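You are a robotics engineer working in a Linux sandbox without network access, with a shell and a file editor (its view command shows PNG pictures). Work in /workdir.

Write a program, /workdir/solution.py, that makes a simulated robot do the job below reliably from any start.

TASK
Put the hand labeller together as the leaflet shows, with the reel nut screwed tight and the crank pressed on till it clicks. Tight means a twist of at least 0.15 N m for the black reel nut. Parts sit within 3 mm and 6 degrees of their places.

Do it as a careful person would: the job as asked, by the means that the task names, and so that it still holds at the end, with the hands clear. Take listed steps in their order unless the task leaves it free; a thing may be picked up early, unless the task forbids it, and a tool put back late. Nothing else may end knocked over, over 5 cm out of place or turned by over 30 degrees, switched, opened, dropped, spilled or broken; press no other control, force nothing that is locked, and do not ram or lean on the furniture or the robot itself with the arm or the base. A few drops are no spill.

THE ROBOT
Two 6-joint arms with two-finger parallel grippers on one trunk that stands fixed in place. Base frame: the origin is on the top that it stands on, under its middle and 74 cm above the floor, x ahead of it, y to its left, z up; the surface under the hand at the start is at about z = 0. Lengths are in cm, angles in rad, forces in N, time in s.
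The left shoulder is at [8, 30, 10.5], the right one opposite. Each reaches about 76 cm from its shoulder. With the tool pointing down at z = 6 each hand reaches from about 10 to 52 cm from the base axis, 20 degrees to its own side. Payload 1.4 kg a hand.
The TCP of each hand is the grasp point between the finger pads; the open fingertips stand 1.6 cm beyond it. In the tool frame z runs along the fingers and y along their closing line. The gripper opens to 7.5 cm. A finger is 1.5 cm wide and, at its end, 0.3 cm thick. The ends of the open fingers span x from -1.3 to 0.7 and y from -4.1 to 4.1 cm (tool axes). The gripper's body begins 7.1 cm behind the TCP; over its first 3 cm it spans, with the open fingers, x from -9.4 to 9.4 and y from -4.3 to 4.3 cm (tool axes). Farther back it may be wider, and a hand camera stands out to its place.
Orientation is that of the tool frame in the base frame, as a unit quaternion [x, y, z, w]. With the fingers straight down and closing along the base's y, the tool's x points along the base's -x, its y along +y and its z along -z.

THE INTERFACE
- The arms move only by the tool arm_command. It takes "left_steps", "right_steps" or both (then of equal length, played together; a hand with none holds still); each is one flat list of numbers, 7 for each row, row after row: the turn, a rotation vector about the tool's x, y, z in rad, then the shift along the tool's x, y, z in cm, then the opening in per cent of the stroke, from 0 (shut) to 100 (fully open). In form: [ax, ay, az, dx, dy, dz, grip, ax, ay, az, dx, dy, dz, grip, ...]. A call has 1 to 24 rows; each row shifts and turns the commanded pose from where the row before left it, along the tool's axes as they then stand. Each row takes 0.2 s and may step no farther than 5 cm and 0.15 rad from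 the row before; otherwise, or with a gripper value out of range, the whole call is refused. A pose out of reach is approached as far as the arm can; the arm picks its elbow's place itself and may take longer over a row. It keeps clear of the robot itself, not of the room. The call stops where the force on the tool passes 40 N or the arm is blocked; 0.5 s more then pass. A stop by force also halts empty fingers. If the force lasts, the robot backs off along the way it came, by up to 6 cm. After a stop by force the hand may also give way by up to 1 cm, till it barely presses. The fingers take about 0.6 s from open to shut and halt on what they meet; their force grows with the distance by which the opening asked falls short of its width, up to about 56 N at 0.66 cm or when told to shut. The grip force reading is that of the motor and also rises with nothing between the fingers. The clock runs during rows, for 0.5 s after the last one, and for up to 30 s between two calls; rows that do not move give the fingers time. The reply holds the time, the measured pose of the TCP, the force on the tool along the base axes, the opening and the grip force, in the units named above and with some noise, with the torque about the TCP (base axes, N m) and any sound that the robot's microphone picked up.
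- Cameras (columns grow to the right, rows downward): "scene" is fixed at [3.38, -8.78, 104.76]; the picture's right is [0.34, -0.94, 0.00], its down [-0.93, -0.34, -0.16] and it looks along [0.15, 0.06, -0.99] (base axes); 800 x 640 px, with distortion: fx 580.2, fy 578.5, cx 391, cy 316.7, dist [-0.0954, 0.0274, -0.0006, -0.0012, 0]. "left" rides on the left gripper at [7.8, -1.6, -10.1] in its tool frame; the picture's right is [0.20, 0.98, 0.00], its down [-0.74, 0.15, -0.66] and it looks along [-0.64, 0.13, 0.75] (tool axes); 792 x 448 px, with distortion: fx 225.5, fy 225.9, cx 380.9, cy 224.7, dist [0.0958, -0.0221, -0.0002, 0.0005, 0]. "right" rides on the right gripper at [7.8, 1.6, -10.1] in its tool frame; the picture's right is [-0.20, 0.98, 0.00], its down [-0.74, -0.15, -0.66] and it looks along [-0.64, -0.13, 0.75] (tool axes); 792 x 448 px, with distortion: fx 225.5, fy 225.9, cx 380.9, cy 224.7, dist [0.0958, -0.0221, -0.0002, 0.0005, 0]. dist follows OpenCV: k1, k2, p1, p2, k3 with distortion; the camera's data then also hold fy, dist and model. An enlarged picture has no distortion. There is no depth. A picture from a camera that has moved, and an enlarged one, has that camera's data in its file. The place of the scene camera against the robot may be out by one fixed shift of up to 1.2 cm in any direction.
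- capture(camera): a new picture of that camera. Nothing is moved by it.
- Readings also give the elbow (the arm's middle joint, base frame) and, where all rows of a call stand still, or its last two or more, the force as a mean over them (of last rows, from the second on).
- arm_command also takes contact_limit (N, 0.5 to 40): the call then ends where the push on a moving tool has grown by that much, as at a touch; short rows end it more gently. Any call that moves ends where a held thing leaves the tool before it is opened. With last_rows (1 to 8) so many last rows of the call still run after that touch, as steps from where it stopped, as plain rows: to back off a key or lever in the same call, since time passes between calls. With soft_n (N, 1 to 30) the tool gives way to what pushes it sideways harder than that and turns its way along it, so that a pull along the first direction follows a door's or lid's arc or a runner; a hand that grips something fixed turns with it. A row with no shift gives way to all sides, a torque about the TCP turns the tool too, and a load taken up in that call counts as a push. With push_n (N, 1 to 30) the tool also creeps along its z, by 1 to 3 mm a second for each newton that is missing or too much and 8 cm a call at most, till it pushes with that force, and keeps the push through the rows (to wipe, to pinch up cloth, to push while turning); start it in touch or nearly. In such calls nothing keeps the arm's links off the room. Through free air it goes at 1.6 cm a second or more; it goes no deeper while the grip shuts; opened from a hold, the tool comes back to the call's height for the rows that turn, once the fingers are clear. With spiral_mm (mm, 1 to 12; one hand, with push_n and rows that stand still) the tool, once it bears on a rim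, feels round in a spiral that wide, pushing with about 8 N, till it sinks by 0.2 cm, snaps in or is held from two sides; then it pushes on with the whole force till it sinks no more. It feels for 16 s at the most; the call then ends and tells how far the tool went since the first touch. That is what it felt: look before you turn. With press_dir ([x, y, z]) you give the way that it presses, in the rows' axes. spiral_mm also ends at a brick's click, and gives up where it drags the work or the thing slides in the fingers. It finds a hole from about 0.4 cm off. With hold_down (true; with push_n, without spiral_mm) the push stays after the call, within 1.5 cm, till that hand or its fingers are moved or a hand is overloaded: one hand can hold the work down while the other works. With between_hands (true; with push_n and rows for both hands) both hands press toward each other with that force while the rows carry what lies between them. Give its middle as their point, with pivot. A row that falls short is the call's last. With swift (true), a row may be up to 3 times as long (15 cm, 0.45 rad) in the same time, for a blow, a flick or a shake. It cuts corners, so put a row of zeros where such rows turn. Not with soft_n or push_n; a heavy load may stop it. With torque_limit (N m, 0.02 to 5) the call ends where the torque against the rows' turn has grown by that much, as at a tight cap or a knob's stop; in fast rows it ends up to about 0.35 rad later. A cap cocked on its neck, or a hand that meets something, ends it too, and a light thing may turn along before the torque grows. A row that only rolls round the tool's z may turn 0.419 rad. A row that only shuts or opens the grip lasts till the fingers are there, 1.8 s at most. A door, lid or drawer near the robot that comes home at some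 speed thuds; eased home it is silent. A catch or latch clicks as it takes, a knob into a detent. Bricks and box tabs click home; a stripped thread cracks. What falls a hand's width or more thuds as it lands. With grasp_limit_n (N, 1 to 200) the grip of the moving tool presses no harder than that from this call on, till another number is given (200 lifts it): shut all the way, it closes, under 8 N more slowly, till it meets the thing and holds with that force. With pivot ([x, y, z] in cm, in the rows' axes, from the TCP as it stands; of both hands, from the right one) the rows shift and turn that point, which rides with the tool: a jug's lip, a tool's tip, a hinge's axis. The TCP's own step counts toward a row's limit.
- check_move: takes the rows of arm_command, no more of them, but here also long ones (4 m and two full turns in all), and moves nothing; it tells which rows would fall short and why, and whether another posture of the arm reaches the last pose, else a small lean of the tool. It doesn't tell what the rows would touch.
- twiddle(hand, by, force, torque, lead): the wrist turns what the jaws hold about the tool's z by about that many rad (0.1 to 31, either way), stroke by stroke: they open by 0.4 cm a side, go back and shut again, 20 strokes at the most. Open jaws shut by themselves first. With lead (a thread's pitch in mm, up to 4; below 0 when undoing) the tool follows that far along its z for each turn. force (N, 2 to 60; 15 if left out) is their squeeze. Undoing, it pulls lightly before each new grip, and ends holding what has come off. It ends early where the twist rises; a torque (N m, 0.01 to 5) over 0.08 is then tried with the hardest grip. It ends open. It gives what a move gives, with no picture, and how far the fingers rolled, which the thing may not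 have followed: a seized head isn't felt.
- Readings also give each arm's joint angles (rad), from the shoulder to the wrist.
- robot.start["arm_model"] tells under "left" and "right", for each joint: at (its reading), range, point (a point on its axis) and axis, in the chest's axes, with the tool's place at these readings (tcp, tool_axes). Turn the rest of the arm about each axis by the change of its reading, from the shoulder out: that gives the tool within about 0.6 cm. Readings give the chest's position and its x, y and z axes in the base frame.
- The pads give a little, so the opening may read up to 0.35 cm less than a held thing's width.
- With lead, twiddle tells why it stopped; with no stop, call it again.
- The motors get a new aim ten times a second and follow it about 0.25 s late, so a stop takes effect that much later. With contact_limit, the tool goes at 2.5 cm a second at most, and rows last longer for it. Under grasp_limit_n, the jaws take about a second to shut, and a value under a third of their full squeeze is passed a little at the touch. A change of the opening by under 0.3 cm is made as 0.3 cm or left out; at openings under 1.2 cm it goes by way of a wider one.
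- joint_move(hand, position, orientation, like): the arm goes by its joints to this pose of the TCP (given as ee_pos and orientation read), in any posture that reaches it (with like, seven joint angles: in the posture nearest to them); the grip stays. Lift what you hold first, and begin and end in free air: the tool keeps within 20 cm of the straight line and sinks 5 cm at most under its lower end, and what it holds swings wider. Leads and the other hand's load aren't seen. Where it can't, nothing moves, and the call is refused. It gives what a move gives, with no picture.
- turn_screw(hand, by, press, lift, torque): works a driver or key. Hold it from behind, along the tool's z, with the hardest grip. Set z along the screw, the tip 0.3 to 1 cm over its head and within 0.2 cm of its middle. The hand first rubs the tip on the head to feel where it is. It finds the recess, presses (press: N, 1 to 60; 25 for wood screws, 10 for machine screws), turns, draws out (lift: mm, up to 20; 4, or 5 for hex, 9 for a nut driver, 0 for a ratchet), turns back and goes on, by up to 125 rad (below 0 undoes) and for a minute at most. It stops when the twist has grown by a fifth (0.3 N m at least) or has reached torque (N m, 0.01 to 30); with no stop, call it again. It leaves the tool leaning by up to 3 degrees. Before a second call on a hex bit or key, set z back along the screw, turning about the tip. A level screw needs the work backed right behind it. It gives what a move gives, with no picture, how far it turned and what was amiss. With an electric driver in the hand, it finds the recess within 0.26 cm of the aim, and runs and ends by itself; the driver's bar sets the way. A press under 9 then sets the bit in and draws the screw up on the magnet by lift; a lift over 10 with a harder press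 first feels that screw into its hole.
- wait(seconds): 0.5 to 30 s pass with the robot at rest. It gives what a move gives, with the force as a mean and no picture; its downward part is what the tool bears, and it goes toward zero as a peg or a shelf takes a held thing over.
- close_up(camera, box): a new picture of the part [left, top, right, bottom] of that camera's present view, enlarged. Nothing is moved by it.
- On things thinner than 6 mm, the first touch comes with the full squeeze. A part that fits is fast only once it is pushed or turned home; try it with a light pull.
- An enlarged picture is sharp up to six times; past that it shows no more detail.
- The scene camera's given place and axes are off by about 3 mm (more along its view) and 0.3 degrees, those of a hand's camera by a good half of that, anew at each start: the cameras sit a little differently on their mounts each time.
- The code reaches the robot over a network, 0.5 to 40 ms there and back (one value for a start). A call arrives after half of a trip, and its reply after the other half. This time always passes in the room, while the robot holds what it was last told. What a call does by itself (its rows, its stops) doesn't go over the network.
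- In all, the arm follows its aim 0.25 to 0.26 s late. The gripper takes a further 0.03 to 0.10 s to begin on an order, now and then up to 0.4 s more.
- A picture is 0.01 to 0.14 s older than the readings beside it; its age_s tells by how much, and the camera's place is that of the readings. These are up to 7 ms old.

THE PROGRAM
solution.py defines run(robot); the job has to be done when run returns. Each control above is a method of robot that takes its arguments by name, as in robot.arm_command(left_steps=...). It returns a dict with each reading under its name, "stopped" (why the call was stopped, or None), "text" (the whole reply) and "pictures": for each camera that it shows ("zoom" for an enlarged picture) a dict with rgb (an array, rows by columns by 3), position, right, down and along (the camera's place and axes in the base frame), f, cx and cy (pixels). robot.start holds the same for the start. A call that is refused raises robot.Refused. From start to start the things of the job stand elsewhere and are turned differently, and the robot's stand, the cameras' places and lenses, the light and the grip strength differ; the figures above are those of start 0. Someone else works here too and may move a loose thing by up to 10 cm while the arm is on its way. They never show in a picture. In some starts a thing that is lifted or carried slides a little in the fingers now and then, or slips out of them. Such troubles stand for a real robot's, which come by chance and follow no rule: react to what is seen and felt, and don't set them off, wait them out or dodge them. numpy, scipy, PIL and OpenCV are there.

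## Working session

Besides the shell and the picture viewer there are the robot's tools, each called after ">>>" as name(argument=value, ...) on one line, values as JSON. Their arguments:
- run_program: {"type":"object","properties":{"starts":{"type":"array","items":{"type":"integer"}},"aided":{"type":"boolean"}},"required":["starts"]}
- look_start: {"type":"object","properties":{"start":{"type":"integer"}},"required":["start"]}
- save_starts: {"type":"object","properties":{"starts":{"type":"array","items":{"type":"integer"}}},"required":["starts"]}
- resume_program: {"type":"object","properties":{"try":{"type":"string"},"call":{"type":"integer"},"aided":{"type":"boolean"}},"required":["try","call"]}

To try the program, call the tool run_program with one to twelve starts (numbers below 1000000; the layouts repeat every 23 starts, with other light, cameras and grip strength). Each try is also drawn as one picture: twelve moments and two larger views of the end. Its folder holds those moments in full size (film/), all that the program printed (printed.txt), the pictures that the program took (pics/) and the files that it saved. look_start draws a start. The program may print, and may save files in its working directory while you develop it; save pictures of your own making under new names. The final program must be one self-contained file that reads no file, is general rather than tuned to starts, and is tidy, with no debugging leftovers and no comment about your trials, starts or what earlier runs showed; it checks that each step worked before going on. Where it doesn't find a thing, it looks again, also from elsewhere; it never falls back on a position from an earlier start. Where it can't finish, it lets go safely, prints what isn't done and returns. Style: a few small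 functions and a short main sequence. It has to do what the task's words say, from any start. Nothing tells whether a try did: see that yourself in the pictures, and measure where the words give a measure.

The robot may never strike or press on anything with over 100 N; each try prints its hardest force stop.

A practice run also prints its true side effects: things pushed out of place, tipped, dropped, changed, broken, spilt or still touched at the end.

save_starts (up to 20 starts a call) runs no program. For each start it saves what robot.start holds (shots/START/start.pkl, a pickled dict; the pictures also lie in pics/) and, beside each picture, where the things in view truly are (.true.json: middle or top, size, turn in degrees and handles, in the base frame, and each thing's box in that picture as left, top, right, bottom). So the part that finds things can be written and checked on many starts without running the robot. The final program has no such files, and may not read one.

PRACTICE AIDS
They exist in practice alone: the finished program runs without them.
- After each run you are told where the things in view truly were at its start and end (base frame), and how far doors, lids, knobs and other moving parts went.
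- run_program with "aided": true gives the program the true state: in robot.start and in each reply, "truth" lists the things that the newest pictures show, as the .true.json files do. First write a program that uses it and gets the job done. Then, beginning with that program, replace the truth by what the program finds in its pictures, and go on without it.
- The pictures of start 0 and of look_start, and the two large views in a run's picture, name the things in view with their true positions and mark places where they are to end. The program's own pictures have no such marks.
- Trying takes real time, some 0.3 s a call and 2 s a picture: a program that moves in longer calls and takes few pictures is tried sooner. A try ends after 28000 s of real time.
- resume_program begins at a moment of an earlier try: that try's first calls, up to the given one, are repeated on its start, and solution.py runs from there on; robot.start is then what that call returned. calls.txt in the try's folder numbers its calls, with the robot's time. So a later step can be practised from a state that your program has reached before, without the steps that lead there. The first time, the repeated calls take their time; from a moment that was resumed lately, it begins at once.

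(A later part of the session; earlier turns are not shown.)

```bash
cd /workdir && cat dev/f_arm.py dev/g_bench.py
```

```text
# ---------------------------------------------------------------- moving an arm

class Trouble(Exception):
    """A step went otherwise than planned."""


class Kinematics:
    """An arm's true kinematics for a set of errors.

    These are the offsets of its six joints, the give of four of them per N m, the tilt of its foot,
    the TCP's shift at the home pose, the tool's turn and shift on the last link, and the play of the first joint.
    """

    USUAL = np.r_[np.zeros(6), np.array([0.04, 0.08, 0.5, 1.1, 0, -1]) * DEG, np.zeros(9), 0.15 * DEG]
    DOUBT = np.r_[np.array([0.5, 0.6, 0.7, 2.4, 2.0, 2.2, 0.02, 0.04, 0.2, 0.4, 0.4, 0.3]) * DEG, 0.2, 0.2, 0.2,
                  np.full(3, 0.15 * DEG), 0.08, 0.08, 0.1, 0.05 * DEG]
    HOME = np.array([0, 0.45, 1.45, 1.25, 0, 0])

    def __init__(self, hand, errors):
        self.hand, self.errors = hand, errors
        self.foot, self.tip = pose(turn=(*errors[10:12], 0)), pose(errors[18:21], errors[15:18])
        self.play = errors[21] * np.eye(6)[0]
        self.foot[:3, 3] = (link_poses(hand, self.HOME)[-1] - self.tool(self.joints(self.HOME, 0)))[:3, 3] + errors[12:15]

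    def offsets(self, q):
        return self.errors[:6] + (self.errors[6:10] * weight_torques(self.hand, q)) @ np.eye(4, 6, 1)

    def frames(self, q):
        frames = [self.foot @ link for link in link_poses(self.hand, q)]
        return frames[:-1] + [frames[-1] @ self.tip]

    def tool(self, q):
        return self.frames(q)[-1]

    def joints(self, motors, slack):
        """The true joint angles; slack (-1 to 1) tells against which side of its play the first motor lies."""
        return motors + self.offsets(motors) - slack * self.play

    def motors(self, q, slack):
        return q - self.offsets(q - self.offsets(q)) + np.multiply.outer(slack, self.play)

    def solve(self, tools):
        return joints_for(self.hand, inv(self.foot) @ tools @ inv(self.tip), self.errors[:6])


def slack_along(angles, slack, play):
    """The slack of a joint with this much play at each of a row of angles."""
    return np.array(list(itertools.accumulate(np.diff(angles), lambda s, d: np.clip(s + d / play, -1, 1), initial=slack)))


class Arm:
    """One arm, moved and seen in true poses: its readings are corrected by the errors learnt so far."""

    def __init__(self, robot, hand):
        self.robot, self.hand, self.model = robot, hand, Kinematics(hand, Kinematics.USUAL)
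        self.opening, self.held, self.hold, self.first_hold, self.held_width = STROKE, None, None, None, 0.0
        self.slack, self.heard = 0.0, ""
        self.take(robot.start)
        self.mount = self.given_mount = inv(link_poses(hand, self.motors)[-1]) @ camera_pose(robot.start["pictures"][hand])

    def take(self, reply):
        turn = Rotation.from_quat(reply[self.hand + "_orientation"]).as_rotvec()
        self.motors = joints_for(self.hand, pose(reply[self.hand + "_ee_pos"], turn))[0]
        self.width = reply[self.hand + "_width"]
        self.heard += "".join(line for line in reply["text"].splitlines() if line.startswith("heard"))
        self.reply = reply  # DEV
        return reply

    @property
    def q(self):
        return self.model.joints(self.motors, self.slack)

    @property
    def tool(self):
        return self.model.tool(self.q)

    def balls(self, q, width=None, load=None):
        """Balls that fill the upper arm, the forearm, and the hand with its load (balls in the tool's frame)."""
        frames = self.model.frames(q)
        hand = hand_balls(max(self.width, self.opening) if width is None else width, SIDE[self.hand])
        return (*arm_balls(frames), carried(frames[-1], hand if load is None else np.vstack([hand, load])))

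    def parking(self, swing=0.1):
        """Joint angles with the arm folded up over its shoulder; a load stays low."""
        return np.r_[swing * SIDE[self.hand], (-0.1, 1.8, 1.3) if self.held else (-0.7, 1.7, 0.2), 0, 0]

    def steps(self, motors, longest=(0.149, 4.9)):
        """The rows that take the motors from where they are through these angles."""
        tools = link_poses(self.hand, np.vstack([self.motors, motors]))[-1]
        steps = inv(tools[:-1]) @ tools[1:]
        rows = np.hstack([turn_of(steps), steps[:, :3, 3]])
        rows /= np.maximum((norm(rows.reshape(-1, 2, 3), axis=2) / longest).max(1), 1)[:, None]
        rows = np.column_stack([rows, np.full(len(rows), 100 * self.opening / STROKE)])
        return {self.hand + "_steps": rows.round(5).ravel().tolist()}

    def may_take(self, q):
        """Whether the robot would let the arm go through these joint angles, close to its body as they are."""
        motors = self.model.motors(q, 0)
        motors = np.vstack([np.linspace(self.motors, motors[0], 13)[1:-1], motors])
        short = re.search(r"short: row ([\d, ]+)", self.robot.check_move(**self.steps(motors, np.inf))["text"])
        return not short or int(short[1].split(",")[-1]) <= len(motors) - len(q)

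    def drive(self, motors, **options):
        """One call that takes the motors from where they are through these angles, a row for each."""
        swings = np.vstack([self.motors, motors])[:, 0]
        reply = self.take(self.robot.arm_command(**self.steps(motors), **options))
        swings[1:] += self.motors[0] - swings[-1]
        self.slack = slack_along(swings if np.ptp(swings) > 2 * DEG else swings[[0, -1]], self.slack, 0.15 * DEG)[-1]
        if self.held and self.width < 0.6 * self.held_width:
            name, self.held = self.held.kind.name, None
            raise Trouble(f"the {name} slipped out of the fingers")
        return reply["stopped"]

    def follow(self, way, stride=3.5, **options):
        """Move through joint angles, easing in and out; tells why it stopped on the way, if it did."""
        way = np.vstack([self.q, way])
        way = np.vstack([np.linspace(a, b, 40, endpoint=False) for a, b in zip(way, way[1:])] + [way[-1]])
        motors = self.model.motors(way, slack_along(way[:, 0], self.slack, 0.04 * DEG))
        tools = link_poses(self.hand, motors)[-1]
        steps = inv(tools[:-1]) @ tools[1:]
        effort = np.maximum(norm(steps[:, :3, 3], axis=1) / stride, norm(turn_of(steps), axis=1) / 0.13)
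        effort = np.cumsum(np.r_[0, effort + 1e-9])
        calls = np.linspace(0, effort[-1], 2 + int(effort[-1] / 20))
        for first, last in zip(calls, calls[1:]):
            count = np.arange(int(min(3 * (last - first) + 1, last - first + 3)))
            pace = np.cumsum(np.minimum(np.minimum(count + 1, count[::-1] + 1), 3))
            marks = first + (last - first) * pace / pace[-1]
            stopped = self.drive(np.column_stack([np.interp(marks, effort, joint) for joint in motors.T]), **options)
            if stopped:
                return stopped
        return None

    def glide(self, goal, stride=1.5, **options):
        """Move the tool straight to a pose."""
        start = self.tool
        path, margin = self.model.solve(np.array([nudge(start, share * gap(start, goal)) for share in np.linspace(0.2, 1, 5)]))
        if margin.min() < -0.03:
            raise Trouble("the arm can't get there")
        return self.follow(path, stride, **options)

    def settle(self, goal, within_cm=0.15, **options):
        """Glide to a pose, and again while the arm comes to rest beside it."""
        for _ in range(7):
            miss = gap(self.tool, goal)
            if norm(miss * (5, 5, 5, 1, 1, 0.5)) < within_cm:
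                return
            if self.glide(goal, **options):
                raise Trouble("the hand met something")
        if norm(gap(self.tool, goal)[3:]) > within_cm + 0.3:
            raise Trouble("the arm doesn't get there")

    def press(self, force):
        """Creep straight down until the tool pushes with this force, and ease off again."""
        below = self.model.motors(self.model.solve(pose(-Z) @ self.tool)[0], self.slack)
        down = (inv(link_poses(self.hand, self.motors)[-1]) @ link_poses(self.hand, below)[-1])[:3, 3]
        return self.drive([self.motors] * 6, push_n=force, press_dir=unit(down).round(4).tolist())

    def grip(self, opening, **options):
        self.opening = min(opening, STROKE)
        self.drive(self.motors, **options)

    def look(self, points=None):
        """A view by the hand's camera, enlarged about these points."""
        picture = enlarge(self.robot, self.hand, self.tool @ self.mount, points)
        self.motors = joints_for(self.hand, camera_pose(picture) @ inv(self.given_mount))[0]
        view = View(picture, self.tool @ self.mount, [(finger_shape(self.width), self.tool, 0.12)])
        view.tool = self.tool
        return view

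    def find_mount(self):
        """Measure where the camera sits on the hand, by the fingers in its pictures."""
        shifts = []
        for opening in (2.0, 5.0):
            self.grip(opening)
            view = self.look(place(self.tool, around(-0.5 * Z, np.array([1.5, opening / 2 + 0.5, 2.2]))))
            view.camera, view.screens = self.given_mount, []
            cov = spread(0.002, 0.15, self.given_mount[:3, 3])
            shifts.append(best_fit([view], finger_shape(self.width), ONLY, cov, (0.4, 0.2, 0.1, 0.07), jitters=8))
            note("mount", self.hand, fmt(shifts[-1].at), round(shifts[-1].score, 2))  # DEV
        weights = [inv(found.cov) for found in shifts]
        mean = np.linalg.solve(sum(weights), sum(w @ gap(np.eye(4), found.at) for w, found in zip(weights, shifts)))
        self.mount = inv(nudge(np.eye(4), mean)) @ self.given_mount


# ---------------------------------------------------------------- what is where

class Thing:
    """A part at a pose; a doubtful one has to be seen from near by before it is taken."""

    def __init__(self, kind, at, doubtful=False):
        self.kind, self.at, self.doubtful = kind, at, doubtful

    @property
    def middle(self):
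        return place(self.at, self.kind.middle)


def hull_of(balls):
    corners = np.array(list(itertools.product((-0.75, 0.75), repeat=3)))
    return Solid((balls[:, None, :3] + balls[:, None, 3:] * np.vstack([corners[[0, 3, 5, 6]], around(0, 1.1)])).reshape(-1, 3))


class Bench:
    """The arms, the board, the base with the parts fitted so far (in its frame), and the loose parts."""

    BASE_DOUBT = np.array([0.015, 1.0, 1.0])
    ROOM = [box((-60, 120), (-120, 120), (-5, 0)), *STAND]

    def __init__(self, robot):
        self.robot, self.arms = robot, [Arm(robot, hand) for hand in HANDS]
        self.camera = camera_pose(robot.start["pictures"]["scene"])
        self.board = self.furniture = self.base = None
        self.loose, self.fitted, self.mistaken = [], [], []
        self.cov = np.diag(np.r_[self.BASE_DOUBT, Kinematics.DOUBT, Kinematics.DOUBT] ** 2)

    def other(self, arm):
        return self.arms[arm is self.arms[0]]

    def missing(self, kind):
        """How many parts of a kind are neither fitted, held nor known to lie somewhere."""
        things = self.loose + self.fitted + [arm.held for arm in self.arms if arm.held]
        return sum(step.kind is kind for step in JOB) - sum(thing.kind is kind for thing in things)

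    def known(self, kind):
        return [thing for thing in self.loose if thing.kind is kind]

    def failures(self, kind, point):
        """How often a part of this kind has turned out not to be at a point."""
        return sum(thing.kind is kind and norm(thing.middle - point) < 1.5 for thing in self.mistaken)

    def strike_off(self, thing):
        self.loose.remove(thing)
        self.mistaken.append(thing)

    def machine(self, but=None):
        return BASE + [solid for thing in self.fitted if thing is not but for solid in moved(thing.kind.shape, thing.at)]

    def bodies(self, arm=None, but=None, parked=False):
        """All that an arm must keep clear of, with the other arm where it is or where it parks."""
        bodies = [(self.ROOM, np.eye(4))] + [(thing.kind.shape, thing.at) for thing in self.loose if thing is not but]
        if self.board is not None:
            bodies += [(self.furniture, self.board), (self.machine(but), self.base)]
        if arm:
            other = self.other(arm)
            bulk = other.balls(other.parking() if parked else other.q)
            bodies.append(([hull_of(balls + (0, 0, 0, 1.2 * parked)) for balls in bulk], np.eye(4)))
        return bodies

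    def ground(self, point):
        """The height of the level surface under a point."""
        return BASE_FOOT + BASE_TOP if within(self.base, point, 13, 7.5) else BOARD_TOP * float(within(self.board, point, 33, 15))

    def supported(self, view, kind, at):
        """A part's pose, moved along the line of sight to the lowest place where it doesn't sink into anything."""
        ray, bodies = view.camera[:3, 3] - at[:3, 3], self.bodies()
        for height in np.arange(-0.4, 8, 0.2) - place(at, kind.points)[:, 2].min():
            tried = pose(ray * height / ray[2]) @ at
            points = place(tried, kind.filling)
            if points[:, 2].min() > 0 and gaps(np.pad(points, ((0, 0), (0, 1))), bodies, 0.0).min() > -0.35:
                return pose(ray * 0.2 / ray[2]) @ tried
        return at

    def look(self, points=None):
        return View(enlarge(self.robot, "scene", self.camera, points), self.camera)

    def chart(self, view):
        return Map(view, np.vstack([balls + (0, 0, 0, margin) for arm in self.arms
                                    for balls, margin in zip(arm.balls(arm.q), (-0.6, 0.3, 0.5))]))

    def find_board(self):
        """Find the board and the leaflet behind it, and level the scene camera by the board."""
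        view = self.look()
        guess = self.chart(view).slab((1, 0, -1), 33, 15, np.arange(-120, -59, 2.5) * DEG, 0)
        found = best_fit([view], BOARD, [guess], spread((0.01, 0.01, 0.03), 1), (2, 1, 0.6, 0.4), jitters=6)
        note("board", fmt(found.at), round(found.score, 2))  # DEV
        if found.score < 0.3:
            raise Trouble("the board isn't to be seen")
        guesses = found.at @ pose([(x, 27.3, 0) for x in (-4, 0, 4)])
        leaflet = best_fit([view], LEAFLET, guesses, spread((0.003, 0.003, 0.03), (0.5, 2, 0.05)), (2, 1, 0.6, 0.4), jitters=4)
        note("leaflet", fmt(inv(found.at) @ leaflet.at), round(leaflet.score, 2))  # DEV
        self.furniture = BOARD + SURROUNDINGS + moved(LEAFLET, inv(found.at) @ leaflet.at)
        self.camera = levelled(found.at, 0) @ inv(found.at) @ self.camera
        return levelled(found.at, 0)

    def find_base(self):
        """Find the base, either way round, with the scene camera."""
        guess = self.chart(self.look()).slab((-0.5, 1, -0.5), 13, 7.5, np.arange(0, 180, 5) * DEG, BASE_FOOT)
        view = self.look(place(guess, BASE[0].points * 1.1))
        found = best_fit([view], self.machine(), guess @ SPINS[::12], spread((0.003, 0.003, 0.05), (1, 1, 0.02)), (1.5, 0.7, 0.4, 0.2), jitters=4)
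        note("base", fmt(found.at), round(found.score, 2))  # DEV
        if found.score < 0.3:
            raise Trouble("the base isn't to be seen")
        self.base = levelled(found.at, BASE_FOOT)
        self.cov[:3], self.cov[:, :3] = 0, 0
        self.cov[:3, :3] = np.diag(self.BASE_DOUBT ** 2)

    def believe(self, step):
        """The base's pose and the arms' kinematics after a step in all that self.cov covers."""
        return (nudge(self.base, np.r_[0, 0, step[:3], 0]),
                [Kinematics(arm.hand, arm.model.errors + part) for arm, part in zip(self.arms, np.split(step[3:], 2))])

    def sight_base(self, arm, views):
        """Fit the base in views from the hand's present pose, learn from it, and give the base's pose in the tool's frame."""
        tool = arm.tool
        self.cov[:3, :3] += np.diag([0.001, 0.02, 0.02]) ** 2

        def expected(step):
            base, models = self.believe(step)
            model = models[self.arms.index(arm)]
            return tool @ inv(model.tool(model.joints(arm.motors, arm.slack))) @ base

        step, noise = np.zeros(len(self.cov)), spread(0.15 * DEG, 0.05, tool[:3, 3] - self.base[:3, 3])
        slope = np.column_stack([gap(self.base, expected(d)) / 1e-4 for d in 1e-4 * np.eye(len(step))])
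        doubt = slope @ self.cov @ slope.T + noise
        reach = np.clip(1.5 * np.trace(doubt[3:, 3:]) ** 0.5, 0.5, 3.5)
        hiding = [(thing.kind.shape, thing.at, 0.4) for thing in self.loose]
        hiding += [(arm.held.kind.shape, tool @ arm.hold, 0.15)] if arm.held else []
        shown = [view.behind(hiding) for view in views]
        for boldness in (1, 3):
            found = best_fit(shown, self.machine(), [self.base], 4 * boldness * doubt, np.geomspace(reach, 0.1, 5),
                             jitters=int(8 * boldness * reach))
            if found.score > 0.55:
                break
        miss = gap(self.base, found.at)
        surprise = miss @ inv(doubt + found.cov) @ miss
        note("sight", arm.hand, f"score {found.score:.2f} seen {found.seen:.0f} reach {reach:.1f} chi {surprise:.0f}", fmt(inv(self.base) @ found.at))  # DEV
        picture("base", shown, [(self.machine(), found.at)])  # DEV
        if found.score < 0.45 or found.seen < 60:
            raise Trouble("the base isn't where it was")
        if surprise > 40:
            self.cov[:3, :3] += np.diag(miss[2:5] ** 2)
            noise *= 4
        gain = self.cov @ slope.T @ inv(slope @ self.cov @ slope.T + noise + found.cov)
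        for _ in range(3):
            step = gain @ (gap(expected(step), found.at) + slope @ step)
        self.cov -= gain @ slope @ self.cov
        self.base, (self.arms[0].model, self.arms[1].model) = self.believe(step)
        return inv(tool) @ found.at
```

```bash
cd /workdir && cat dev/h_travel.py dev/i_survey.py dev/j_plan.py
```

```text
# ---------------------------------------------------------------- getting about

def clearances(arm, q, bodies, width=None, load=None):
    """The least distance of the arm, at these joint angles, from each solid of bodies and from its own upper arm."""
    upper, fore, hand = arm.balls(np.atleast_2d(q), width, load)
    rough = hand[:, (hand[0, :, 3] > 1) | (np.arange(hand.shape[1]) % 8 == 0), None]
    own = norm(rough[..., :3] - upper[:, None, :, :3], axis=-1) - rough[..., 3] - upper[:, None, :, 3]
    return np.r_[gaps(np.concatenate([fore, hand], 1), bodies), min(own.min() - 1.2, 3.0)]


def load_of(kind, hold):
    """Balls that fill a held part, in the tool's frame."""
    points = np.vstack([s.middle + share * (s.points[::1 + len(s.points) // 16] - s.middle)
                        for s in kind.shape if not s.inner for share in ((1, 1, 1), (0.4, 0.4, 1))])
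    return np.column_stack([place(hold, points), np.full(len(points), 0.2)])


def raised(arm, q, height):
    """Joint angles with the tool at least this high, straight above its place as far as the joints allow."""
    tool = arm.model.tool(q)
    if tool[2, 3] >= height:
        return q
    tool[2, 3] = height
    return np.clip(arm.model.solve(tool)[0], np.minimum(q, LOWEST + (0.1, 0.1, 0.55, 0.1, 0.1, 0.1)), np.maximum(q, HIGHEST - 0.1))


def rise(arm, height):
    """Take the hand straight up by this much."""
    q, start = arm.q, arm.tool[2, 3]
    arm.follow([raised(arm, q, start + share * height) for share in (0.25, 0.5, 0.75, 1)], 1.5)


def travel(bench, arm, goal):
    """Take the arm to these joint angles by a way that is high and clear."""
    bodies, start = bench.bodies(arm), arm.q
    load = load_of(arm.held.kind, arm.hold) if arm.held else None
    ends = clearances(arm, np.array([start, goal]), bodies, load=load)
    needed = np.minimum(2.0, ends - 0.25 * np.abs(ends) - 0.1)
    for attempt in range(80):
        height = (10, 13, 17, 23)[attempt % 4]
        way = [start, raised(arm, start, height), raised(arm, goal, height), goal]
        if attempt >= 4:
            way.insert(2, np.clip((way[1] + way[2]) / 2 + RANDOM.normal(0, 0.2 + attempt / 150, 6), LOWEST + 0.3, HIGHEST - 0.3))
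        legs = (np.linspace(a, b, 3 + int(10 * np.abs(a - b).max())) for a, b in zip(way, way[1:]))
        if all(arm.model.solve(arm.model.tool(leg))[1].min() > -0.05
               and (clearances(arm, leg, bodies, load=load) > needed).all() for leg in legs):
            note("travel", arm.hand, attempt, goal.round(2))  # DEV
            maybe_drop(arm, way)  # DEV
            if arm.follow(way[1:]):
                raise Trouble("the arm was stopped on its way")
            return
    raise Trouble("there is no clear way for the arm")


def park(bench, arm, swing=0.1):
    """Take the arm out of the other's way and of the scene camera's."""
    if np.abs(arm.q - arm.parking(swing)).max() > 0.15:
        travel(bench, arm, arm.parking(swing))


def viewpoints(bench, arm, target, count):
    """Joint angles, each unlike the ones before, at which the hand's camera sees a point clear of the fingers."""
    q = RANDOM.uniform((-1.7, -0.6, 0.6, -0.2, -0.6, -1.5), (1.7, 1.3, 2.8, 1.35, 0.6, 1.5), (30000, 6))
    tools, eye = arm.model.tool(q), arm.mount[:3, 3]
    local = place(inv(tools), target[None])[:, 0]
    off_axis, distance = angle_between(local - eye, X - eye), norm(local - eye, axis=1)
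    steep = angle_between(place(tools, eye[None])[:, 0] - target, Z) < 0.9
    covered = np.any([solid.hides(local, eye, 1.5) for solid in finger_shape(STROKE)], 0)
    usable = (tools[:, 2, 3] > 12) & (tools[:, 2, 2] < -0.75) & steep & ~covered & (off_axis < 0.7)
    q = q[usable][np.argsort((off_axis + distance / 25)[usable])[:40]]
    bodies, apart = bench.bodies(arm), np.linspace(9, 8, len(q))
    while count and apart.max(initial=0) > 0:
        best = apart.argmax()
        apart[best] = 0
        if clearances(arm, q[best], bodies).min() > 2.5:
            apart, count = np.minimum(apart, norm(q - q[best], axis=1)), count - 1
            yield q[best]


def stations(bench, point, count):
    """Take the nearer hand to so many places from which it sees a point; gives its arm at each."""
    arm = bench.arms[int(point[1] < 0)]
    park(bench, bench.other(arm))
    arm.opening = STROKE
    for q in viewpoints(bench, arm, point, count):
        travel(bench, arm, q)
        yield arm


def calibrate(bench):
    """Learn each arm's errors from views of the base, and bring the scene camera into line with the arms."""
    first = bench.base
    for arm in bench.arms:
        arm.find_mount()
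        seen = 0
        for q in viewpoints(bench, arm, bench.base[:3, 3], 8):
            travel(bench, arm, q)
            try:
                bench.sight_base(arm, [arm.look(place(bench.base, BASE[0].points * 1.2))])
                seen += 1
            except Trouble:
                continue
            if seen == 4:
                break
        park(bench, arm)
        note("errors", arm.hand, (arm.model.errors[:12] / DEG).round(1), arm.model.errors[12:15].round(2), arm.model.errors[18:21].round(2), (arm.model.errors[21] / DEG).round(2), fmt(bench.base))  # DEV
    shift = bench.base @ inv(first)
    bench.camera, bench.board = shift @ bench.camera, shift @ bench.board


# ---------------------------------------------------------------- finding the loose parts

SEARCH_ORDER = (COVER, SPOOL, NEST, HUB, ROLL, DRUM, CRANK, NUT, ROLLER, PLATE)


def search(bench, kind, chart, look, thorough=False):
    """The likeliest part of a kind in a chart, each spot seen enlarged by look; None if there is none."""
    known = bench.loose + [Thing(thing.kind, bench.base @ thing.at) for thing in bench.fitted]
    taken = [(place(thing.at, s.middle), s.half[:2].max() + 0.6) for thing in known for s in thing.kind.shape]
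    taken += [(place(bench.base, (*SLOT, 2)), 2.6)]
    taken = [(middle, radius / (1 + thorough)) for middle, radius in taken]
    taken += [(thing.middle, 1.5) for thing in bench.mistaken if thing.kind is kind and bench.failures(kind, thing.middle) > 1]
    spoken_for = np.array([thing.middle for thing in known] + [middle for middle, _ in taken])
    best, least = None, 0.25 if thorough else 0.38
    for spot in chart.spots(kind, taken, 4):
        view = look(around(spot, kind.radius + 3))
        for rests, effort in ((kind.rests, 1), (kind.tumbles, 1) if thorough else (kind.rests, 5)):
            found = identify(view, kind, spot, bench.ground(spot), rests, effort)
            rating = found.score * min(1.0, 0.5 + chart.agreement(kind, found.at)) * (found.seen > 15)
            middle = place(found.at, kind.middle)
            if rating > least and norm(spoken_for - middle, axis=1).min() > 1.2:
                doubtful = rating < 0.55 or look != bench.look or bench.failures(kind, middle) > 0
                best, least = Thing(kind, bench.supported(view, kind, found.at), doubtful), rating
                picture("find", [view], [(kind.shape, found.at)])  # DEV
            if not 0.2 < rating < 0.68 or rating < least - 0.15:
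                break
        if least > 0.68:
            break
    note("search", kind.name, f"{least:.2f}", best and fmt(best.at), best and true_near(kind, best.middle))  # DEV
    return best


def plate_in_holder(bench):
    """The peel plate, if it stands in its holder."""
    stand = bench.board @ PLATE_STAND
    view = bench.look(around(place(stand, PLATE.middle), 4)).behind([(BOARD[1:], bench.board, 0.1)])
    found = best_fit([view], PLATE.shape, [stand], spread(0.03, (0.4, 0.4, 0.15)), (0.3, 0.15, 0.1), jitters=30)
    note("plate", round(found.score, 2), fmt(inv(stand) @ found.at), true_near(PLATE, place(found.at, PLATE.middle)))  # DEV
    picture("plate", [view], [(PLATE.shape, found.at)])  # DEV
    failures = bench.failures(PLATE, place(found.at, PLATE.middle))
    return Thing(PLATE, found.at, failures > 0) if found.score > 0.35 and failures < 2 else None


def update(bench):
    """Forget the loose parts that the scene camera shows to be gone, and add the missing ones that it shows."""
    chart = bench.chart(bench.look()).balanced(bench.board, bench.base)
    for thing in list(bench.loose):
        if thing.kind is not PLATE and chart.shows(thing.middle) and chart.agreement(thing.kind, thing.at) < 0.2:
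            note("gone", thing.kind.name)  # DEV
            bench.loose.remove(thing)
    for kind in SEARCH_ORDER:
        for _ in range(bench.missing(kind)):
            found = kind is PLATE and plate_in_holder(bench) or search(bench, kind, chart, bench.look)
            bench.loose += [found] if found else []


def look_at(arm, kind, at, margin=1.0):
    return arm.look(around(place(at, kind.middle), kind.radius + margin))


def measure(bench, views, thing, guess, drift=0.05):
    """Set a loose part's pose by the hand's views of it: flat on the surface under it unless they clearly show otherwise."""
    hiding = [(bench.machine(), bench.base, 0.2), (BOARD[1:], bench.board, 0.1)]
    hiding += [(other.kind.shape, other.at, 0.3) for other in bench.loose if other is not thing]
    views, kind = [view.behind(hiding) for view in views], thing.kind
    flat = laid_flat(kind, guess, bench.ground(place(guess, kind.middle)))
    plain = track(views, kind, flat, spread((0.012, 0.012, 0.1), (0.4, 0.4, 0.1)), drift)
    free = track(views, kind, guess, spread(0.12, 0.4, guess[:3, :3] @ kind.middle), drift)
    found = likelier(plain, free)
    note("measure", kind.name, f"flat {plain.score:.2f} free {free.score:.2f} seen {found.seen:.0f}", found.at[:3, 3].round(2), "free-flat", gap(plain.at, free.at).round(2), true_near(kind, place(found.at, kind.middle)))  # DEV
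    picture("measure", views[-1:], [(kind.shape, found.at)])  # DEV
    if found.score > 0.33:
        thing.at = found.at
    return found.score > 0.33


def inspect(bench, thing):
    """Look at a doubtful part from near by and from two sides, and put its pose right or strike it off."""
    kind, spot = thing.kind, place(thing.at, thing.kind.shape[0].middle)
    views = [arm.look(around(spot, kind.radius + 2)) for arm in stations(bench, spot, 2)]
    thing.doubtful = False
    if views:
        found = identify(views[0], kind, spot, bench.ground(spot), kind.rests + kind.tumbles, 1)
        note("inspect", kind.name, round(found.score, 2), fmt(found.at))  # DEV
        picture("inspect", views[:1], [(kind.shape, found.at)])  # DEV
        if not any(measure(bench, views, thing, guess, 0.25) for guess in (found.at, thing.at)):
            bench.strike_off(thing)
            bench.mistaken.append(thing)


def searches(bench, kind):
    """Look for a part from one place after the other, and then all over again more thoroughly; pauses after each."""
    yield
    for thorough in (False, True):
        for swings in ((0.1, 0.1), (-0.6, 0.6), (0.6, -0.15)):
            for arm, swing in zip(bench.arms, swings):
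                park(bench, arm, swing)
            update(bench)
            if thorough and not bench.known(kind):
                yield search(bench, kind, bench.chart(bench.look()).balanced(bench.board, bench.base), bench.look, True)
            yield
        for x, y in itertools.product((20, 40), (-36, -12, 12, 36)):
            for arm in stations(bench, np.array([x, y, 6.0]), 1):
                yield search(bench, kind, bench.chart(arm.look()).balanced(bench.board, bench.base), arm.look, thorough)


def locate(bench, kind):
    """The loose parts of a kind, with no doubt left; one is looked for if none is known."""
    for found in searches(bench, kind):
        bench.loose += [found] if found else []
        for thing in bench.known(kind):
            if thing.doubtful:
                inspect(bench, thing)
        if bench.known(kind):
            return bench.known(kind)
    bench.mistaken.clear()
    raise Trouble(f"the {kind.name} isn't to be found")


# ---------------------------------------------------------------- choosing how to take and put a part

APPROACH, SPARE_OPENING = 5.0, 1.5


def lifted(tool, height):
    return pose(height * Z) @ tool


class Grasp:
    """A tool pose in a part's frame, with the part's width between the pads."""

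    def __init__(self, tool, width, cost):
        self.tool, self.width, self.cost = tool, width, cost


@functools.cache
def grasps_of(kind):
    leans = [0] + [side * lean for lean in (10, 20, 30, 38, 45, 52, 59, 70, 82, 94, 110) for side in (1, -1)]
    grasps = [Grasp(pose(point) @ pointing((0, 0, 0), heading * DEG, lean * DEG) @ pose(-depth * Z), width,
                    2.5 * rank + 3 * (depth - depths[0]) + min(abs(lean) / 30, 1.5))
              for rank, (point, width, headings, depths) in enumerate(kind.grips)
              for heading, lean, depth in itertools.product(headings, leans, depths)]
    return [g for g in grasps if gaps(carried(g.tool, hand_balls(g.width + 0.4, 1)), [(kind.shape, np.eye(4))]).min() > 0.05]


class Stances:
    """What it costs an arm to come straight down on a part at any of its poses, with each grasp.

    The costs begin with what the joints' limits tell. Two checks follow on demand: the room around the hand,
    and, near the robot's body, the robot's own word.
    """

    def __init__(self, arm, poses, grasps, height, bodies, extra=0.0):
        self.arm, self.poses, self.grasps, self.bodies = arm, poses, grasps, bodies
        tools = poses @ np.array([grasp.tool for grasp in grasps])[:, None]
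        self.q, margin = arm.model.solve(np.array([lifted(tools, share * height) for share in (0, 0.4, 1)]))
        margin, tilt = margin.min(0), angle_between(tools[..., :3, 2], -Z)
        strain = 0.15 / np.maximum(margin, 0.01) + tilt ** 2 + 0.1 * np.sum(self.q[0, ..., 4:] ** 2, -1)
        self.costs = np.where((margin > 0.03) & (tilt < 62 * DEG), strain + extra, np.inf)
        self.unchecked = np.full(self.costs.shape, 2)

    def best(self, grasp):
        return self.poses[self.costs[grasp].argmin()]

    def confirm(self, grasp):
        """Whether the cheapest stance with a grasp has its whole cost already; if not, its next check is made."""
        at = grasp, self.costs[grasp].argmin()
        q, width = self.q[::-1, at[0], at[1]], min(self.grasps[grasp].width + SPARE_OPENING, STROKE)
        if self.unchecked[at] == 0:
            return True
        if self.unchecked[at] == 1:
            self.costs[at] += 0 if self.arm.may_take(q) else np.inf
            self.unchecked[at] = 0
            return False
        *room, own = clearances(self.arm, q, self.bodies, width)
        crowding = 2 * np.sum(np.maximum(0.6 - np.array(room), 0) ** 2) + 100 * max(0, 0.08 - min(room)) + 2 * max(0, 1.5 - own)
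        self.costs[at] += crowding if min(room) > -0.25 and own > -2.2 else np.inf
        self.unchecked[at] = min(own + 1.4, *room[1:len(Bench.ROOM)]) < 2.9
        return False


def cheapest(*places, limit=np.inf):
    """Cost, arm's index and grasp's index of the cheapest way to serve all places (each: Stances for each arm)."""
    own = np.array([grasp.cost for grasp in places[0][0].grasps])
    while True:
        totals = own + sum(np.array([stances.costs.min(1) for stances in place]) for place in places)
        arm, grasp = np.unravel_index(totals.argmin(), totals.shape)
        if totals[arm, grasp] >= limit:
            return np.inf, arm, grasp
        if all(place[arm].confirm(grasp) for place in places):
            return totals[arm, grasp], arm, grasp


class Goal:
    """Where a part is to go: on a level surface, or (with the step of the job) on the base."""

    def __init__(self, bench, kind, at=None, step=None):
        self.kind, self.step, self.extra = kind, step, 0.0
        self.poses, self.height = (bench.base @ step.seat if step else at) @ kind.twins, APPROACH - 2
        if step:
            near = [s for s in bench.machine() if norm(s.middle[:2] - step.seat[:2, 3]) < kind.radius + 1]
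            self.height = max(s.points[:, 2].max() for s in near + BASE[:1]) + 1.5 - step.seat[2, 3]
        if step and kind is CRANK:
            self.poses, self.extra = self.poses[0] @ SPINS, np.minimum(np.arange(len(SPINS)), 1.0)

    def stances(self, arm, grasps, bodies):
        leans = np.array([[angle_between(grasp.tool[:3, 2], -Z)] for grasp in grasps])
        return Stances(arm, self.poses, grasps, self.height, bodies, self.extra + 60 * leans * (self.kind is NUT and bool(self.step)))


def free_poses(bench, kind, bodies):
    """Poses in which a part could rest for a while, clear of everything, the handiest first."""
    spots = np.array([(x, y, 0.0) for x in range(12, 46, 3) for y in range(-42, 43, 3) if x > 20 or abs(y) < 16])
    ring = (kind.radius + 1) * SPINS[::3, :3, 0]
    rests = kind.rests[:1 if kind is PLATE else 2]
    for spot in spots[np.argsort(norm(spots - (28, 0, 0), axis=1) + RANDOM.uniform(0, 20, len(spots)))]:
        levels = {bench.ground(point) for point in spot + ring}
        spot[2] = max(levels)
        if len(levels) == 1 and spot[2] <= BOARD_TOP:
            balls = np.column_stack([spot + np.vstack([ring, 0.4 * ring]) + 1.3 * Z, np.zeros(16)])
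            if np.sum(gaps(balls, bodies) < 2.2) <= 2:
                for rest, heading in itertools.product(rests, SPINS[::3]):
                    if heading[0, 0] == 1 or not (kind.round and rest[2, 2] == 1):
                        yield pose(spot) @ heading @ rest


def plan(bench, things, step, shunned):
    """The thing, arm, grasp and goal for the next move: to the seat if that goes well, else to a better place."""
    grasps, moves = grasps_of(step.kind), []
    for thing in things:
        rooms = {arm: bench.bodies(arm, thing, parked=True) for arm in bench.arms}
        takes = [Stances(arm, thing.at @ thing.kind.twins, grasps, APPROACH, bodies) for arm, bodies in rooms.items()]
        for arm, tool in shunned:
            tools = takes[0].poses @ np.array([grasp.tool for grasp in grasps])[:, None]
            takes[bench.arms.index(arm)].costs += 3 * (norm((tools - tool)[..., :3, :] * (3, 3, 3, 1), axis=(2, 3)) < 2)
        seat = Goal(bench, step.kind, step=step)
        puts = [seat.stances(arm, grasps, bodies) for arm, bodies in rooms.items()]
        moves.append((*cheapest(takes, puts), thing, takes, seat))
        limit = min(move[0] for move in moves) - 5
        if limit > 3 and cheapest(takes)[0] < np.inf:
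            for at in itertools.islice(free_poses(bench, step.kind, bench.bodies(but=thing)), 250):
                halt = Goal(bench, step.kind, at)
                between = [halt.stances(arm, grasps, bodies) for arm, bodies in rooms.items()]
                first = cheapest(takes, between, limit=limit)
                if first[0] < np.inf:
                    rest = min(cheapest(between, puts, limit=limit - first[0])[0], 30 + norm(at[:2, 3] - (28, 0)))
                    if first[0] + rest < limit:
                        limit = first[0] + rest
                        moves.append((limit + 5, *first[1:], thing, takes, halt))
    cost, arm, grasp, thing, takes, goal = min(moves, key=lambda move: move[0])
    if cost == np.inf:
        thing.doubtful = True
        raise Trouble(f"the {step.kind.name} can't be taken where it lies")
    thing.at = takes[arm].best(grasp)
    note("plan", step.kind.name, f"cost {cost:.1f}", bench.arms[arm].hand, "lean", round(angle_between(grasps[grasp].tool[:3, 2], -Z) / DEG), "grip", grasps[grasp].width, "seat" if goal.step else "HALT " + fmt(goal.poses[0]), "tilt", round(angle_between((thing.at @ grasps[grasp].tool)[:3, 2], -Z) / DEG))  # DEV
    return thing, bench.arms[arm], grasps[grasp], goal
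```

```bash
cd /workdir && cat dev/k_steps.py dev/l_finish.py dev/m_main.py
```

```text
# ---------------------------------------------------------------- taking a part and putting it on

def sight_load(arm, view):
    """See how the held part sits between the fingers."""
    kind, tool = arm.held.kind, view.tool
    axes, lever = np.kron(np.eye(2), tool[:3, :3]), Z - arm.first_hold[:3, 3]
    plain, free = (track([view], kind, tool @ arm.first_hold, axes @ spread(turn, shift, lever) @ axes.T)
                   for turn, shift in (((0.01, 0.015, 0.015), (0.05, 0.03, 0.08)), ((0.04, 0.2, 0.1), (0.4, 0.04, 0.4))))
    found = likelier(plain, free)
    note("load", f"plain {plain.score:.2f} free {free.score:.2f} seen {found.seen:.0f} w {arm.width}", "plain", gap(arm.first_hold, inv(tool) @ plain.at).round(2), "free", gap(arm.first_hold, inv(tool) @ free.at).round(2), true_near(kind, place(found.at, kind.middle)))  # DEV
    picture("load", [view], [(kind.shape, found.at)])  # DEV
    arm.hold = inv(tool) @ found.at
    if found is free:
        arm.first_hold = arm.hold


def sight_on_pin(bench, arm, thing, at):
    """Fit a part that sits on a pin, at a height that isn't known well."""
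    kind = thing.kind
    view = look_at(arm, kind, at, 2).behind([(bench.machine(but=thing), bench.base, 0.05)])
    found = track([view], kind, at, spread((0.03, 0.03, 0.1), (0.08, 0.08, 0.5)))
    note("on pin", kind.name, f"{found.score:.2f}", gap(at, found.at).round(2), true_near(kind, place(found.at, kind.middle)))  # DEV
    picture("pin", [view], [(kind.shape, found.at)])  # DEV
    return found


def hover(bench, arm, tool, width):
    """Bring the hand, open for this width, to above a pose."""
    park(bench, bench.other(arm))
    arm.opening = min(width + SPARE_OPENING, STROKE)
    travel(bench, arm, arm.model.solve(lifted(tool, APPROACH))[0])


def take(bench, arm, thing, grasp):
    """Grip a loose part, guided by the hand's camera, and lift it; False if it turns out to lie otherwise than planned."""
    hover(bench, arm, thing.at @ grasp.tool, grasp.width)
    guess, views = thing.at, []
    for height, closeness in ((APPROACH, 2.0), (2.2, 0.2), (0, 0.1)):
        arm.settle(lifted(thing.at @ grasp.tool, height), closeness)
        views.append(look_at(arm, thing.kind, thing.at))
        if not measure(bench, views, thing, guess):
            bench.strike_off(thing)
            raise Trouble(f"the {thing.kind.name} isn't where it was")
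        room = clearances(arm, arm.model.solve(thing.at @ grasp.tool)[0], bench.bodies(but=thing))[:-1].min()
        if norm(gap(guess @ grasp.tool, thing.at @ grasp.tool) * (4, 4, 4, 1, 1, 0.5)) > 1.2 or room < -0.3:
            return False
    arm.settle(thing.at @ grasp.tool, 0.15)
    if np.ptp(place(thing.at, thing.kind.points)[:, 2]) < 0.6:
        arm.press(2)  # for so flat a thing the fingertips have to rest on the ground
    arm.grip(0, grasp_limit_n=15 if grasp.width > 4 and thing.kind.round else 35)
    shift = gap(inv(grasp.tool), inv(arm.tool) @ thing.at)
    note("gripped", arm.width, arm.reply[arm.hand + "_grasp_force"], shift.round(2))  # DEV
    if not 0.75 * grasp.width - 0.08 < arm.width < grasp.width + 0.2:
        bench.strike_off(thing)
        raise Trouble(f"the {thing.kind.name} isn't between the fingers as it should be")
    bench.loose.remove(thing)
    arm.held, arm.held_width = thing, arm.width
    arm.hold = arm.first_hold = nudge(inv(grasp.tool), shift * (0, 1, 0, 1, 0, 1))
    rise(arm, APPROACH)
    sight_load(arm, look_at(arm, thing.kind, arm.tool @ arm.hold))
    return True


def let_go(arm):
    """Open the fingers and take them straight up."""
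    arm.held = None
    arm.grip(arm.width + SPARE_OPENING + 0.1)
    rise(arm, APPROACH)


def lower(arm, goal, limit=8):
    """Go down to a pose for as long as that gains something; gives the height that is left."""
    before, left = np.inf, gap(goal, arm.tool)[5]
    while left > 0.1 and before - left > 0.15:
        stopped = arm.glide(lifted(goal, -0.2), 0.5, contact_limit=limit)
        before, left = left, gap(goal, arm.tool)[5]
        note("down", limit, bool(stopped), gap(goal, arm.tool).round(2), arm.reply[arm.hand + "_force"])  # DEV
        if left > 0.1 and not stopped:
            rise(arm, left)  # the command has run ahead of the soft arm by this much
            note("eased", gap(goal, arm.tool).round(2), arm.reply[arm.hand + "_force"])  # DEV
    return left


def carrying_stances(bench, arm, goal):
    """The stances for putting the held part at a goal; None if there is none."""
    stances = goal.stances(arm, [Grasp(inv(arm.hold), arm.width, 0)], bench.bodies(arm))
    return stances if cheapest([stances])[0] < np.inf else None


def bring(bench, arm, goal):
    """Carry the held part to above its goal; gives the pose that it is to have there."""
    stances = carrying_stances(bench, arm, goal)
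    if not stances:
        raise Trouble(f"the {goal.kind.name} can't be put there as it is held")
    travel(bench, arm, arm.model.solve(lifted(stances.best(0) @ inv(arm.hold), goal.height))[0])
    return stances.best(0)


def set_aside(bench, arm, goal=None):
    """Put the held part down at a goal, or else on any free spot."""
    thing = arm.held
    goals = (Goal(bench, thing.kind, at) for at in itertools.islice(free_poses(bench, thing.kind, bench.bodies()), 300))
    goal = next((g for g in itertools.chain([goal], goals) if g and carrying_stances(bench, arm, g)), None)
    if not goal:
        return False
    thing.at = bring(bench, arm, goal)
    sight_load(arm, look_at(arm, thing.kind, arm.tool @ arm.hold))
    arm.settle(lifted(thing.at @ inv(arm.hold), 0.6), 0.2)
    lower(arm, thing.at @ inv(arm.hold), 6)
    let_go(arm)
    bench.loose.append(thing)
    return True


def aim(bench, arm, seat):
    """Look at the base and the held part; gives the tool's pose for the part to be at seat (in the base's frame)."""
    kind = arm.held.kind
    near = np.vstack([around(place(at, kind.middle), kind.radius + 0.5) for at in (arm.tool @ arm.hold, bench.base @ seat)])
    views = [arm.look(place(bench.base, BASE[0].points * 1.1)), arm.look(near)]
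    sight_load(arm, views[1])
    base = bench.sight_base(arm, views)
    return arm.tool @ base @ seat @ inv(arm.hold)


def insert(bench, arm, goal):
    """Put the held part on its seat, aiming anew and a little wider each time that it catches, and see that it sits."""
    thing, depth = arm.held, goal.step.travel
    seat = inv(bench.base) @ bring(bench, arm, goal)
    home = aim(bench, arm, seat)
    for attempt in range(9):
        arm.settle(lifted(home, depth + 0.5), 0.15)
        short = -0.13 * home[:3, 2] * (1, 1, 0)  # a leaning hand slides forward as it presses
        home = pose(short + 0.022 * attempt * spin(Z, 2.4 * attempt)[:3, 0]) @ aim(bench, arm, seat)
        arm.settle(lifted(home, depth + 0.3), 0.06)
        if lower(arm, home) < max(depth - 1.5, 0.3):
            break
    else:
        raise Trouble(f"the {thing.kind.name} doesn't go on")
    let_go(arm)
    for arm in itertools.chain([arm], stations(bench, place(bench.base @ seat, thing.kind.middle), 2)):
        found = sight_on_pin(bench, arm, thing, bench.base @ seat)
        if found.score > 0.45:
            break
    if found.score < 0.35 or abs(gap(bench.base @ seat, found.at)[5]) > 0.25:
        bench.loose += [Thing(thing.kind, found.at)] if found.score > 0.35 else []
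        raise Trouble(f"the {thing.kind.name} doesn't sit on its place")
    bench.fitted.append(Thing(thing.kind, seat))


def put_on(bench, step, tried):
    """Fetch a step's part, regripping it where that is needed, and put it on its seat."""
    for arm in bench.arms:
        seat = Goal(bench, step.kind, step=step)
        if arm.held:
            tried.append(None)
            if (tried[-2:] == [None, None] or not carrying_stances(bench, arm, seat)) and set_aside(bench, arm):
                break
            return insert(bench, arm, seat)
    for _ in range(6):
        thing, arm, grasp, goal = plan(bench, locate(bench, step.kind), step, [grip for grip in tried if grip])
        tried.append((arm, thing.at @ grasp.tool))
        if not take(bench, arm, thing, grasp):
            tried.pop()
        elif goal.step or not set_aside(bench, arm, goal):
            return insert(bench, arm, Goal(bench, step.kind, step=step))
    raise Trouble(f"the {step.kind.name} can't be brought to its place")


# ---------------------------------------------------------------- screwing the nut tight, pressing the crank on

PITCH, TWIST = 0.125, 0.4


def widest_turn(bench, kind, at, angles, starts):
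    """Arm, grasp, and first and last angle of the longest run of angles through which a part can be turned about its z."""
    grasps = [grasp for grasp in grasps_of(kind) if grasp.tool[2, 2] < -0.8]
    bodies, runs = bench.bodies(but=bench.fitted[-1]), []
    for arm in bench.arms:
        stances = Stances(arm, at @ spin(Z, angles), grasps, APPROACH, bodies)
        for (index, grasp), start in itertools.product(enumerate(grasps), starts):
            costs = stances.costs[index, start:start + 14]
            count = int(np.cumprod(costs < 4).sum())
            if count:
                cost = 8 * angle_between(grasp.tool[:3, 2], -Z) + grasp.cost / 4 + costs[:count].mean() - count
                runs.append((cost, arm, grasp, angles[start], angles[start + count - 1], stances.q[0, index, start:start + count]))
    for _, arm, grasp, first, last, q in sorted(runs, key=lambda run: run[0]):
        if first != last and clearances(arm, q, bodies, grasp.width + SPARE_OPENING).min() > 0.08:
            note("turn", kind.name, arm.hand, round(first, 2), round(last, 2), fmt(grasp.tool), grasp.width)  # DEV
            return arm, grasp, first, last
    raise Trouble(f"the {kind.name} can't be turned")


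def sweep(arm, angle, axis, sink=0.0, **options):
    """Turn the tool about the upright line through a point, going down by sink."""
    shares = np.linspace(0, 1, 25)[1:]
    tools = pose(axis - np.outer(shares, sink * Z), np.outer(shares, angle * Z)) @ pose(-axis) @ arm.tool
    return arm.follow(arm.model.solve(tools)[0], **options)


def close_in(bench, arm, at, grasp, heights):
    """Come down to a grasp on the part fitted last, looking at it from these heights above that; gives its pose."""
    thing = bench.fitted[-1]
    for height in heights:
        arm.settle(lifted(at @ grasp.tool, height), 0.3)
        found = sight_on_pin(bench, arm, thing, at)
        if found.score < 0.33:
            raise Trouble(f"the {thing.kind.name} isn't where it was")
        at = found.at @ spin(unit(np.cross(found.at[2, :3], Z)), -angle_between(found.at[2, :3], Z))
    arm.settle(at @ grasp.tool, 0.12)
    return at


def hold_fast(arm, grasp, force):
    arm.grip(0, grasp_limit_n=force)
    if abs(arm.width - grasp.width) > 0.4:
        raise Trouble("the part isn't between the fingers as it should be")


def tighten(bench):
    """Screw the nut down, stroke by stroke, until two strokes running are stopped by its twist."""
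    nut = bench.fitted[-1]
    arm, grasp, first, last = widest_turn(bench, NUT, bench.base @ nut.at, -np.arange(38) * 15 * DEG, range(24))
    at, sink, stops = bench.base @ nut.at @ spin(Z, first), PITCH * (first - last) / (2 * np.pi), 0
    hover(bench, arm, at @ grasp.tool, grasp.width)
    for stroke in range(int(60 / (first - last + 0.1))):
        at = close_in(bench, arm, at, grasp, [0] if stroke else [APPROACH, 0])
        hold_fast(arm, grasp, 42)
        nut.at[2, 3], start = at[2, 3] - BASE_FOOT, arm.tool
        stopped = sweep(arm, last - first, at[:3, 3], sink + 0.05, torque_limit=TWIST)
        turned = (0.5 - turn_of(arm.tool @ inv(start))[2]) % (2 * np.pi) - 0.5
        note("stroke", stroke, stopped and stopped[:60], arm.width, round(turned, 2), arm.reply[arm.hand + "_force"], arm.reply[arm.hand + "_wrist_torque"])  # DEV
        stops = stops + 1 if "torque" in (stopped or "") and (turned < 0.4 or not stops) else 0
        arm.grip(grasp.width + SPARE_OPENING)
        if stops == 2:
            break
        sweep(arm, turned, at[:3, 3])
    rise(arm, APPROACH)
    if stops < 2 or nut.at[2, 3] > NUT_SEAT[2, 3] + 0.25:
        raise Trouble("the black nut doesn't get tight on the cover")
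    nut.at = NUT_SEAT


def press_crank(bench):
    """Press on the crank, right over the shaft, with the shut fingertips until it clicks."""
    at = bench.base @ bench.fitted[-1].at
    pokes = [Grasp(pointing(2.3 * Z, heading, lean * DEG) @ pose((-0.5 * np.sign(lean), 0, -1.58)), 0, lean / 4 + RANDOM.uniform())
             for heading in np.arange(24) * 15 * DEG for lean in (0, 5, 10, 15, 20, 30)]
    cost, index, poke = cheapest([Stances(arm, at[None], pokes, APPROACH, bench.bodies()) for arm in bench.arms])
    if cost == np.inf:
        raise Trouble("the crank can't be pressed")
    arm, poke = bench.arms[index], pokes[poke]
    note("poke", arm.hand, round(cost, 1), fmt(poke.tool))  # DEV
    hover(bench, arm, at @ poke.tool, 0)
    close_in(bench, arm, at, poke, [APPROACH, 1])
    arm.grip(0)
    arm.heard = ""
    home = arm.tool  # DEV
    for force in (10, 22, 30):
        arm.press(force)
        note("press", force, gap(home, arm.tool).round(2), arm.reply[arm.hand + '_force'], words(arm.reply)[1:])  # DEV
        if "snap" in arm.heard:
            break
    rise(arm, APPROACH)
    if "snap" not in arm.heard:
        raise Trouble("the crank doesn't click")
    bench.fitted[-1].at[2, 3] = CRANK_SEAT[2, 3]


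def turn_crank(bench):
    """Turn the crank until it points as the leaflet shows."""
    crank = bench.fitted[-1]
    for _ in range(5):
        at, left = bench.base @ crank.at, turn_of(CRANK_SEAT @ inv(crank.at))[2]
        if abs(left) < 3 * DEG:
            return
        arm, grasp, _, reached = widest_turn(bench, CRANK, at, np.linspace(0, left, 2 + int(abs(left) / (15 * DEG))), [0])
        wanted = at @ spin(Z, reached)
        hover(bench, arm, at @ grasp.tool, grasp.width)
        at = close_in(bench, arm, at, grasp, [APPROACH, 0])
        hold_fast(arm, grasp, 15)
        sweep(arm, turn_of(wanted @ inv(at))[2], at[:3, 3])
        crank.at = crank.at @ spin(Z, reached)
        let_go(arm)
        found = sight_on_pin(bench, arm, crank, wanted)
        crank.at = crank.at @ spin(Z, turn_of(found.at @ inv(wanted))[2])
    raise Trouble("the crank doesn't stay as it is turned")


# ---------------------------------------------------------------- the job

def get_ready(bench):
    """Find the board and the base, and learn the arms' errors."""
    for arm in bench.arms:
        park(bench, arm)
    board = bench.find_board()
    bench.find_base()
    bench.board = board
    calibrate(bench)


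def clear_hands(bench):
    """Take each hand up from the work, letting go of what it doesn't carry, and out of the way."""
    for arm in bench.arms:
        arm.grip(0 if arm.held else max(arm.opening, arm.width + SPARE_OPENING * (arm.opening == 0)))
        rise(arm, 12 - arm.tool[2, 3])
    for arm in bench.arms:
        park(bench, arm)


def persist(bench, action, tries):
    """Do a step; after a trouble, clear the hands, see how things stand now and try again."""
    for attempt in range(tries):
        try:
            if attempt and bench.board is not None:
                clear_hands(bench)
                bench.find_base()
                update(bench)
            return action(bench)
        except (Trouble, bench.robot.Refused) as trouble:
            print("Trouble:", trouble)
            note("TROUBLE", trouble)  # DEV
    raise Trouble("it went wrong too often")


def put_away(bench):
    """Put down whatever is still held, and clear the hands."""
    for arm in bench.arms:
        if arm.held and not set_aside(bench, arm):
            lower(arm, lifted(arm.tool, -arm.tool[2, 3]), 8)
            let_go(arm)
    clear_hands(bench)


def leaflet():
    """The steps of the job, each as words and an action."""
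    yield "find the labeller", get_ready
    for step in JOB:
        if DO and step.kind.name.split()[-1] not in DO: continue  # DEV
        yield f"fit the {step.kind.name}", functools.partial(put_on, step=step, tried=[])
        if step.kind is NUT:
            yield "screw the nut tight", tighten
    if DO and "crank" not in DO: return  # DEV
    yield "press the crank on", press_crank
    yield "turn the crank as the leaflet shows", turn_crank


def run(robot):
    robot = Spy(robot)  # DEV
    bench, steps = Bench(robot), list(leaflet())
    try:
        while steps:
            persist(bench, steps[0][1], 10)
            checkpoint(bench, steps[0][0])  # DEV
            steps.pop(0)
    except Trouble:
        print("Not done:", "; ".join(words for words, _ in steps))
    with contextlib.suppress(Trouble):
        persist(bench, put_away, 3)
```

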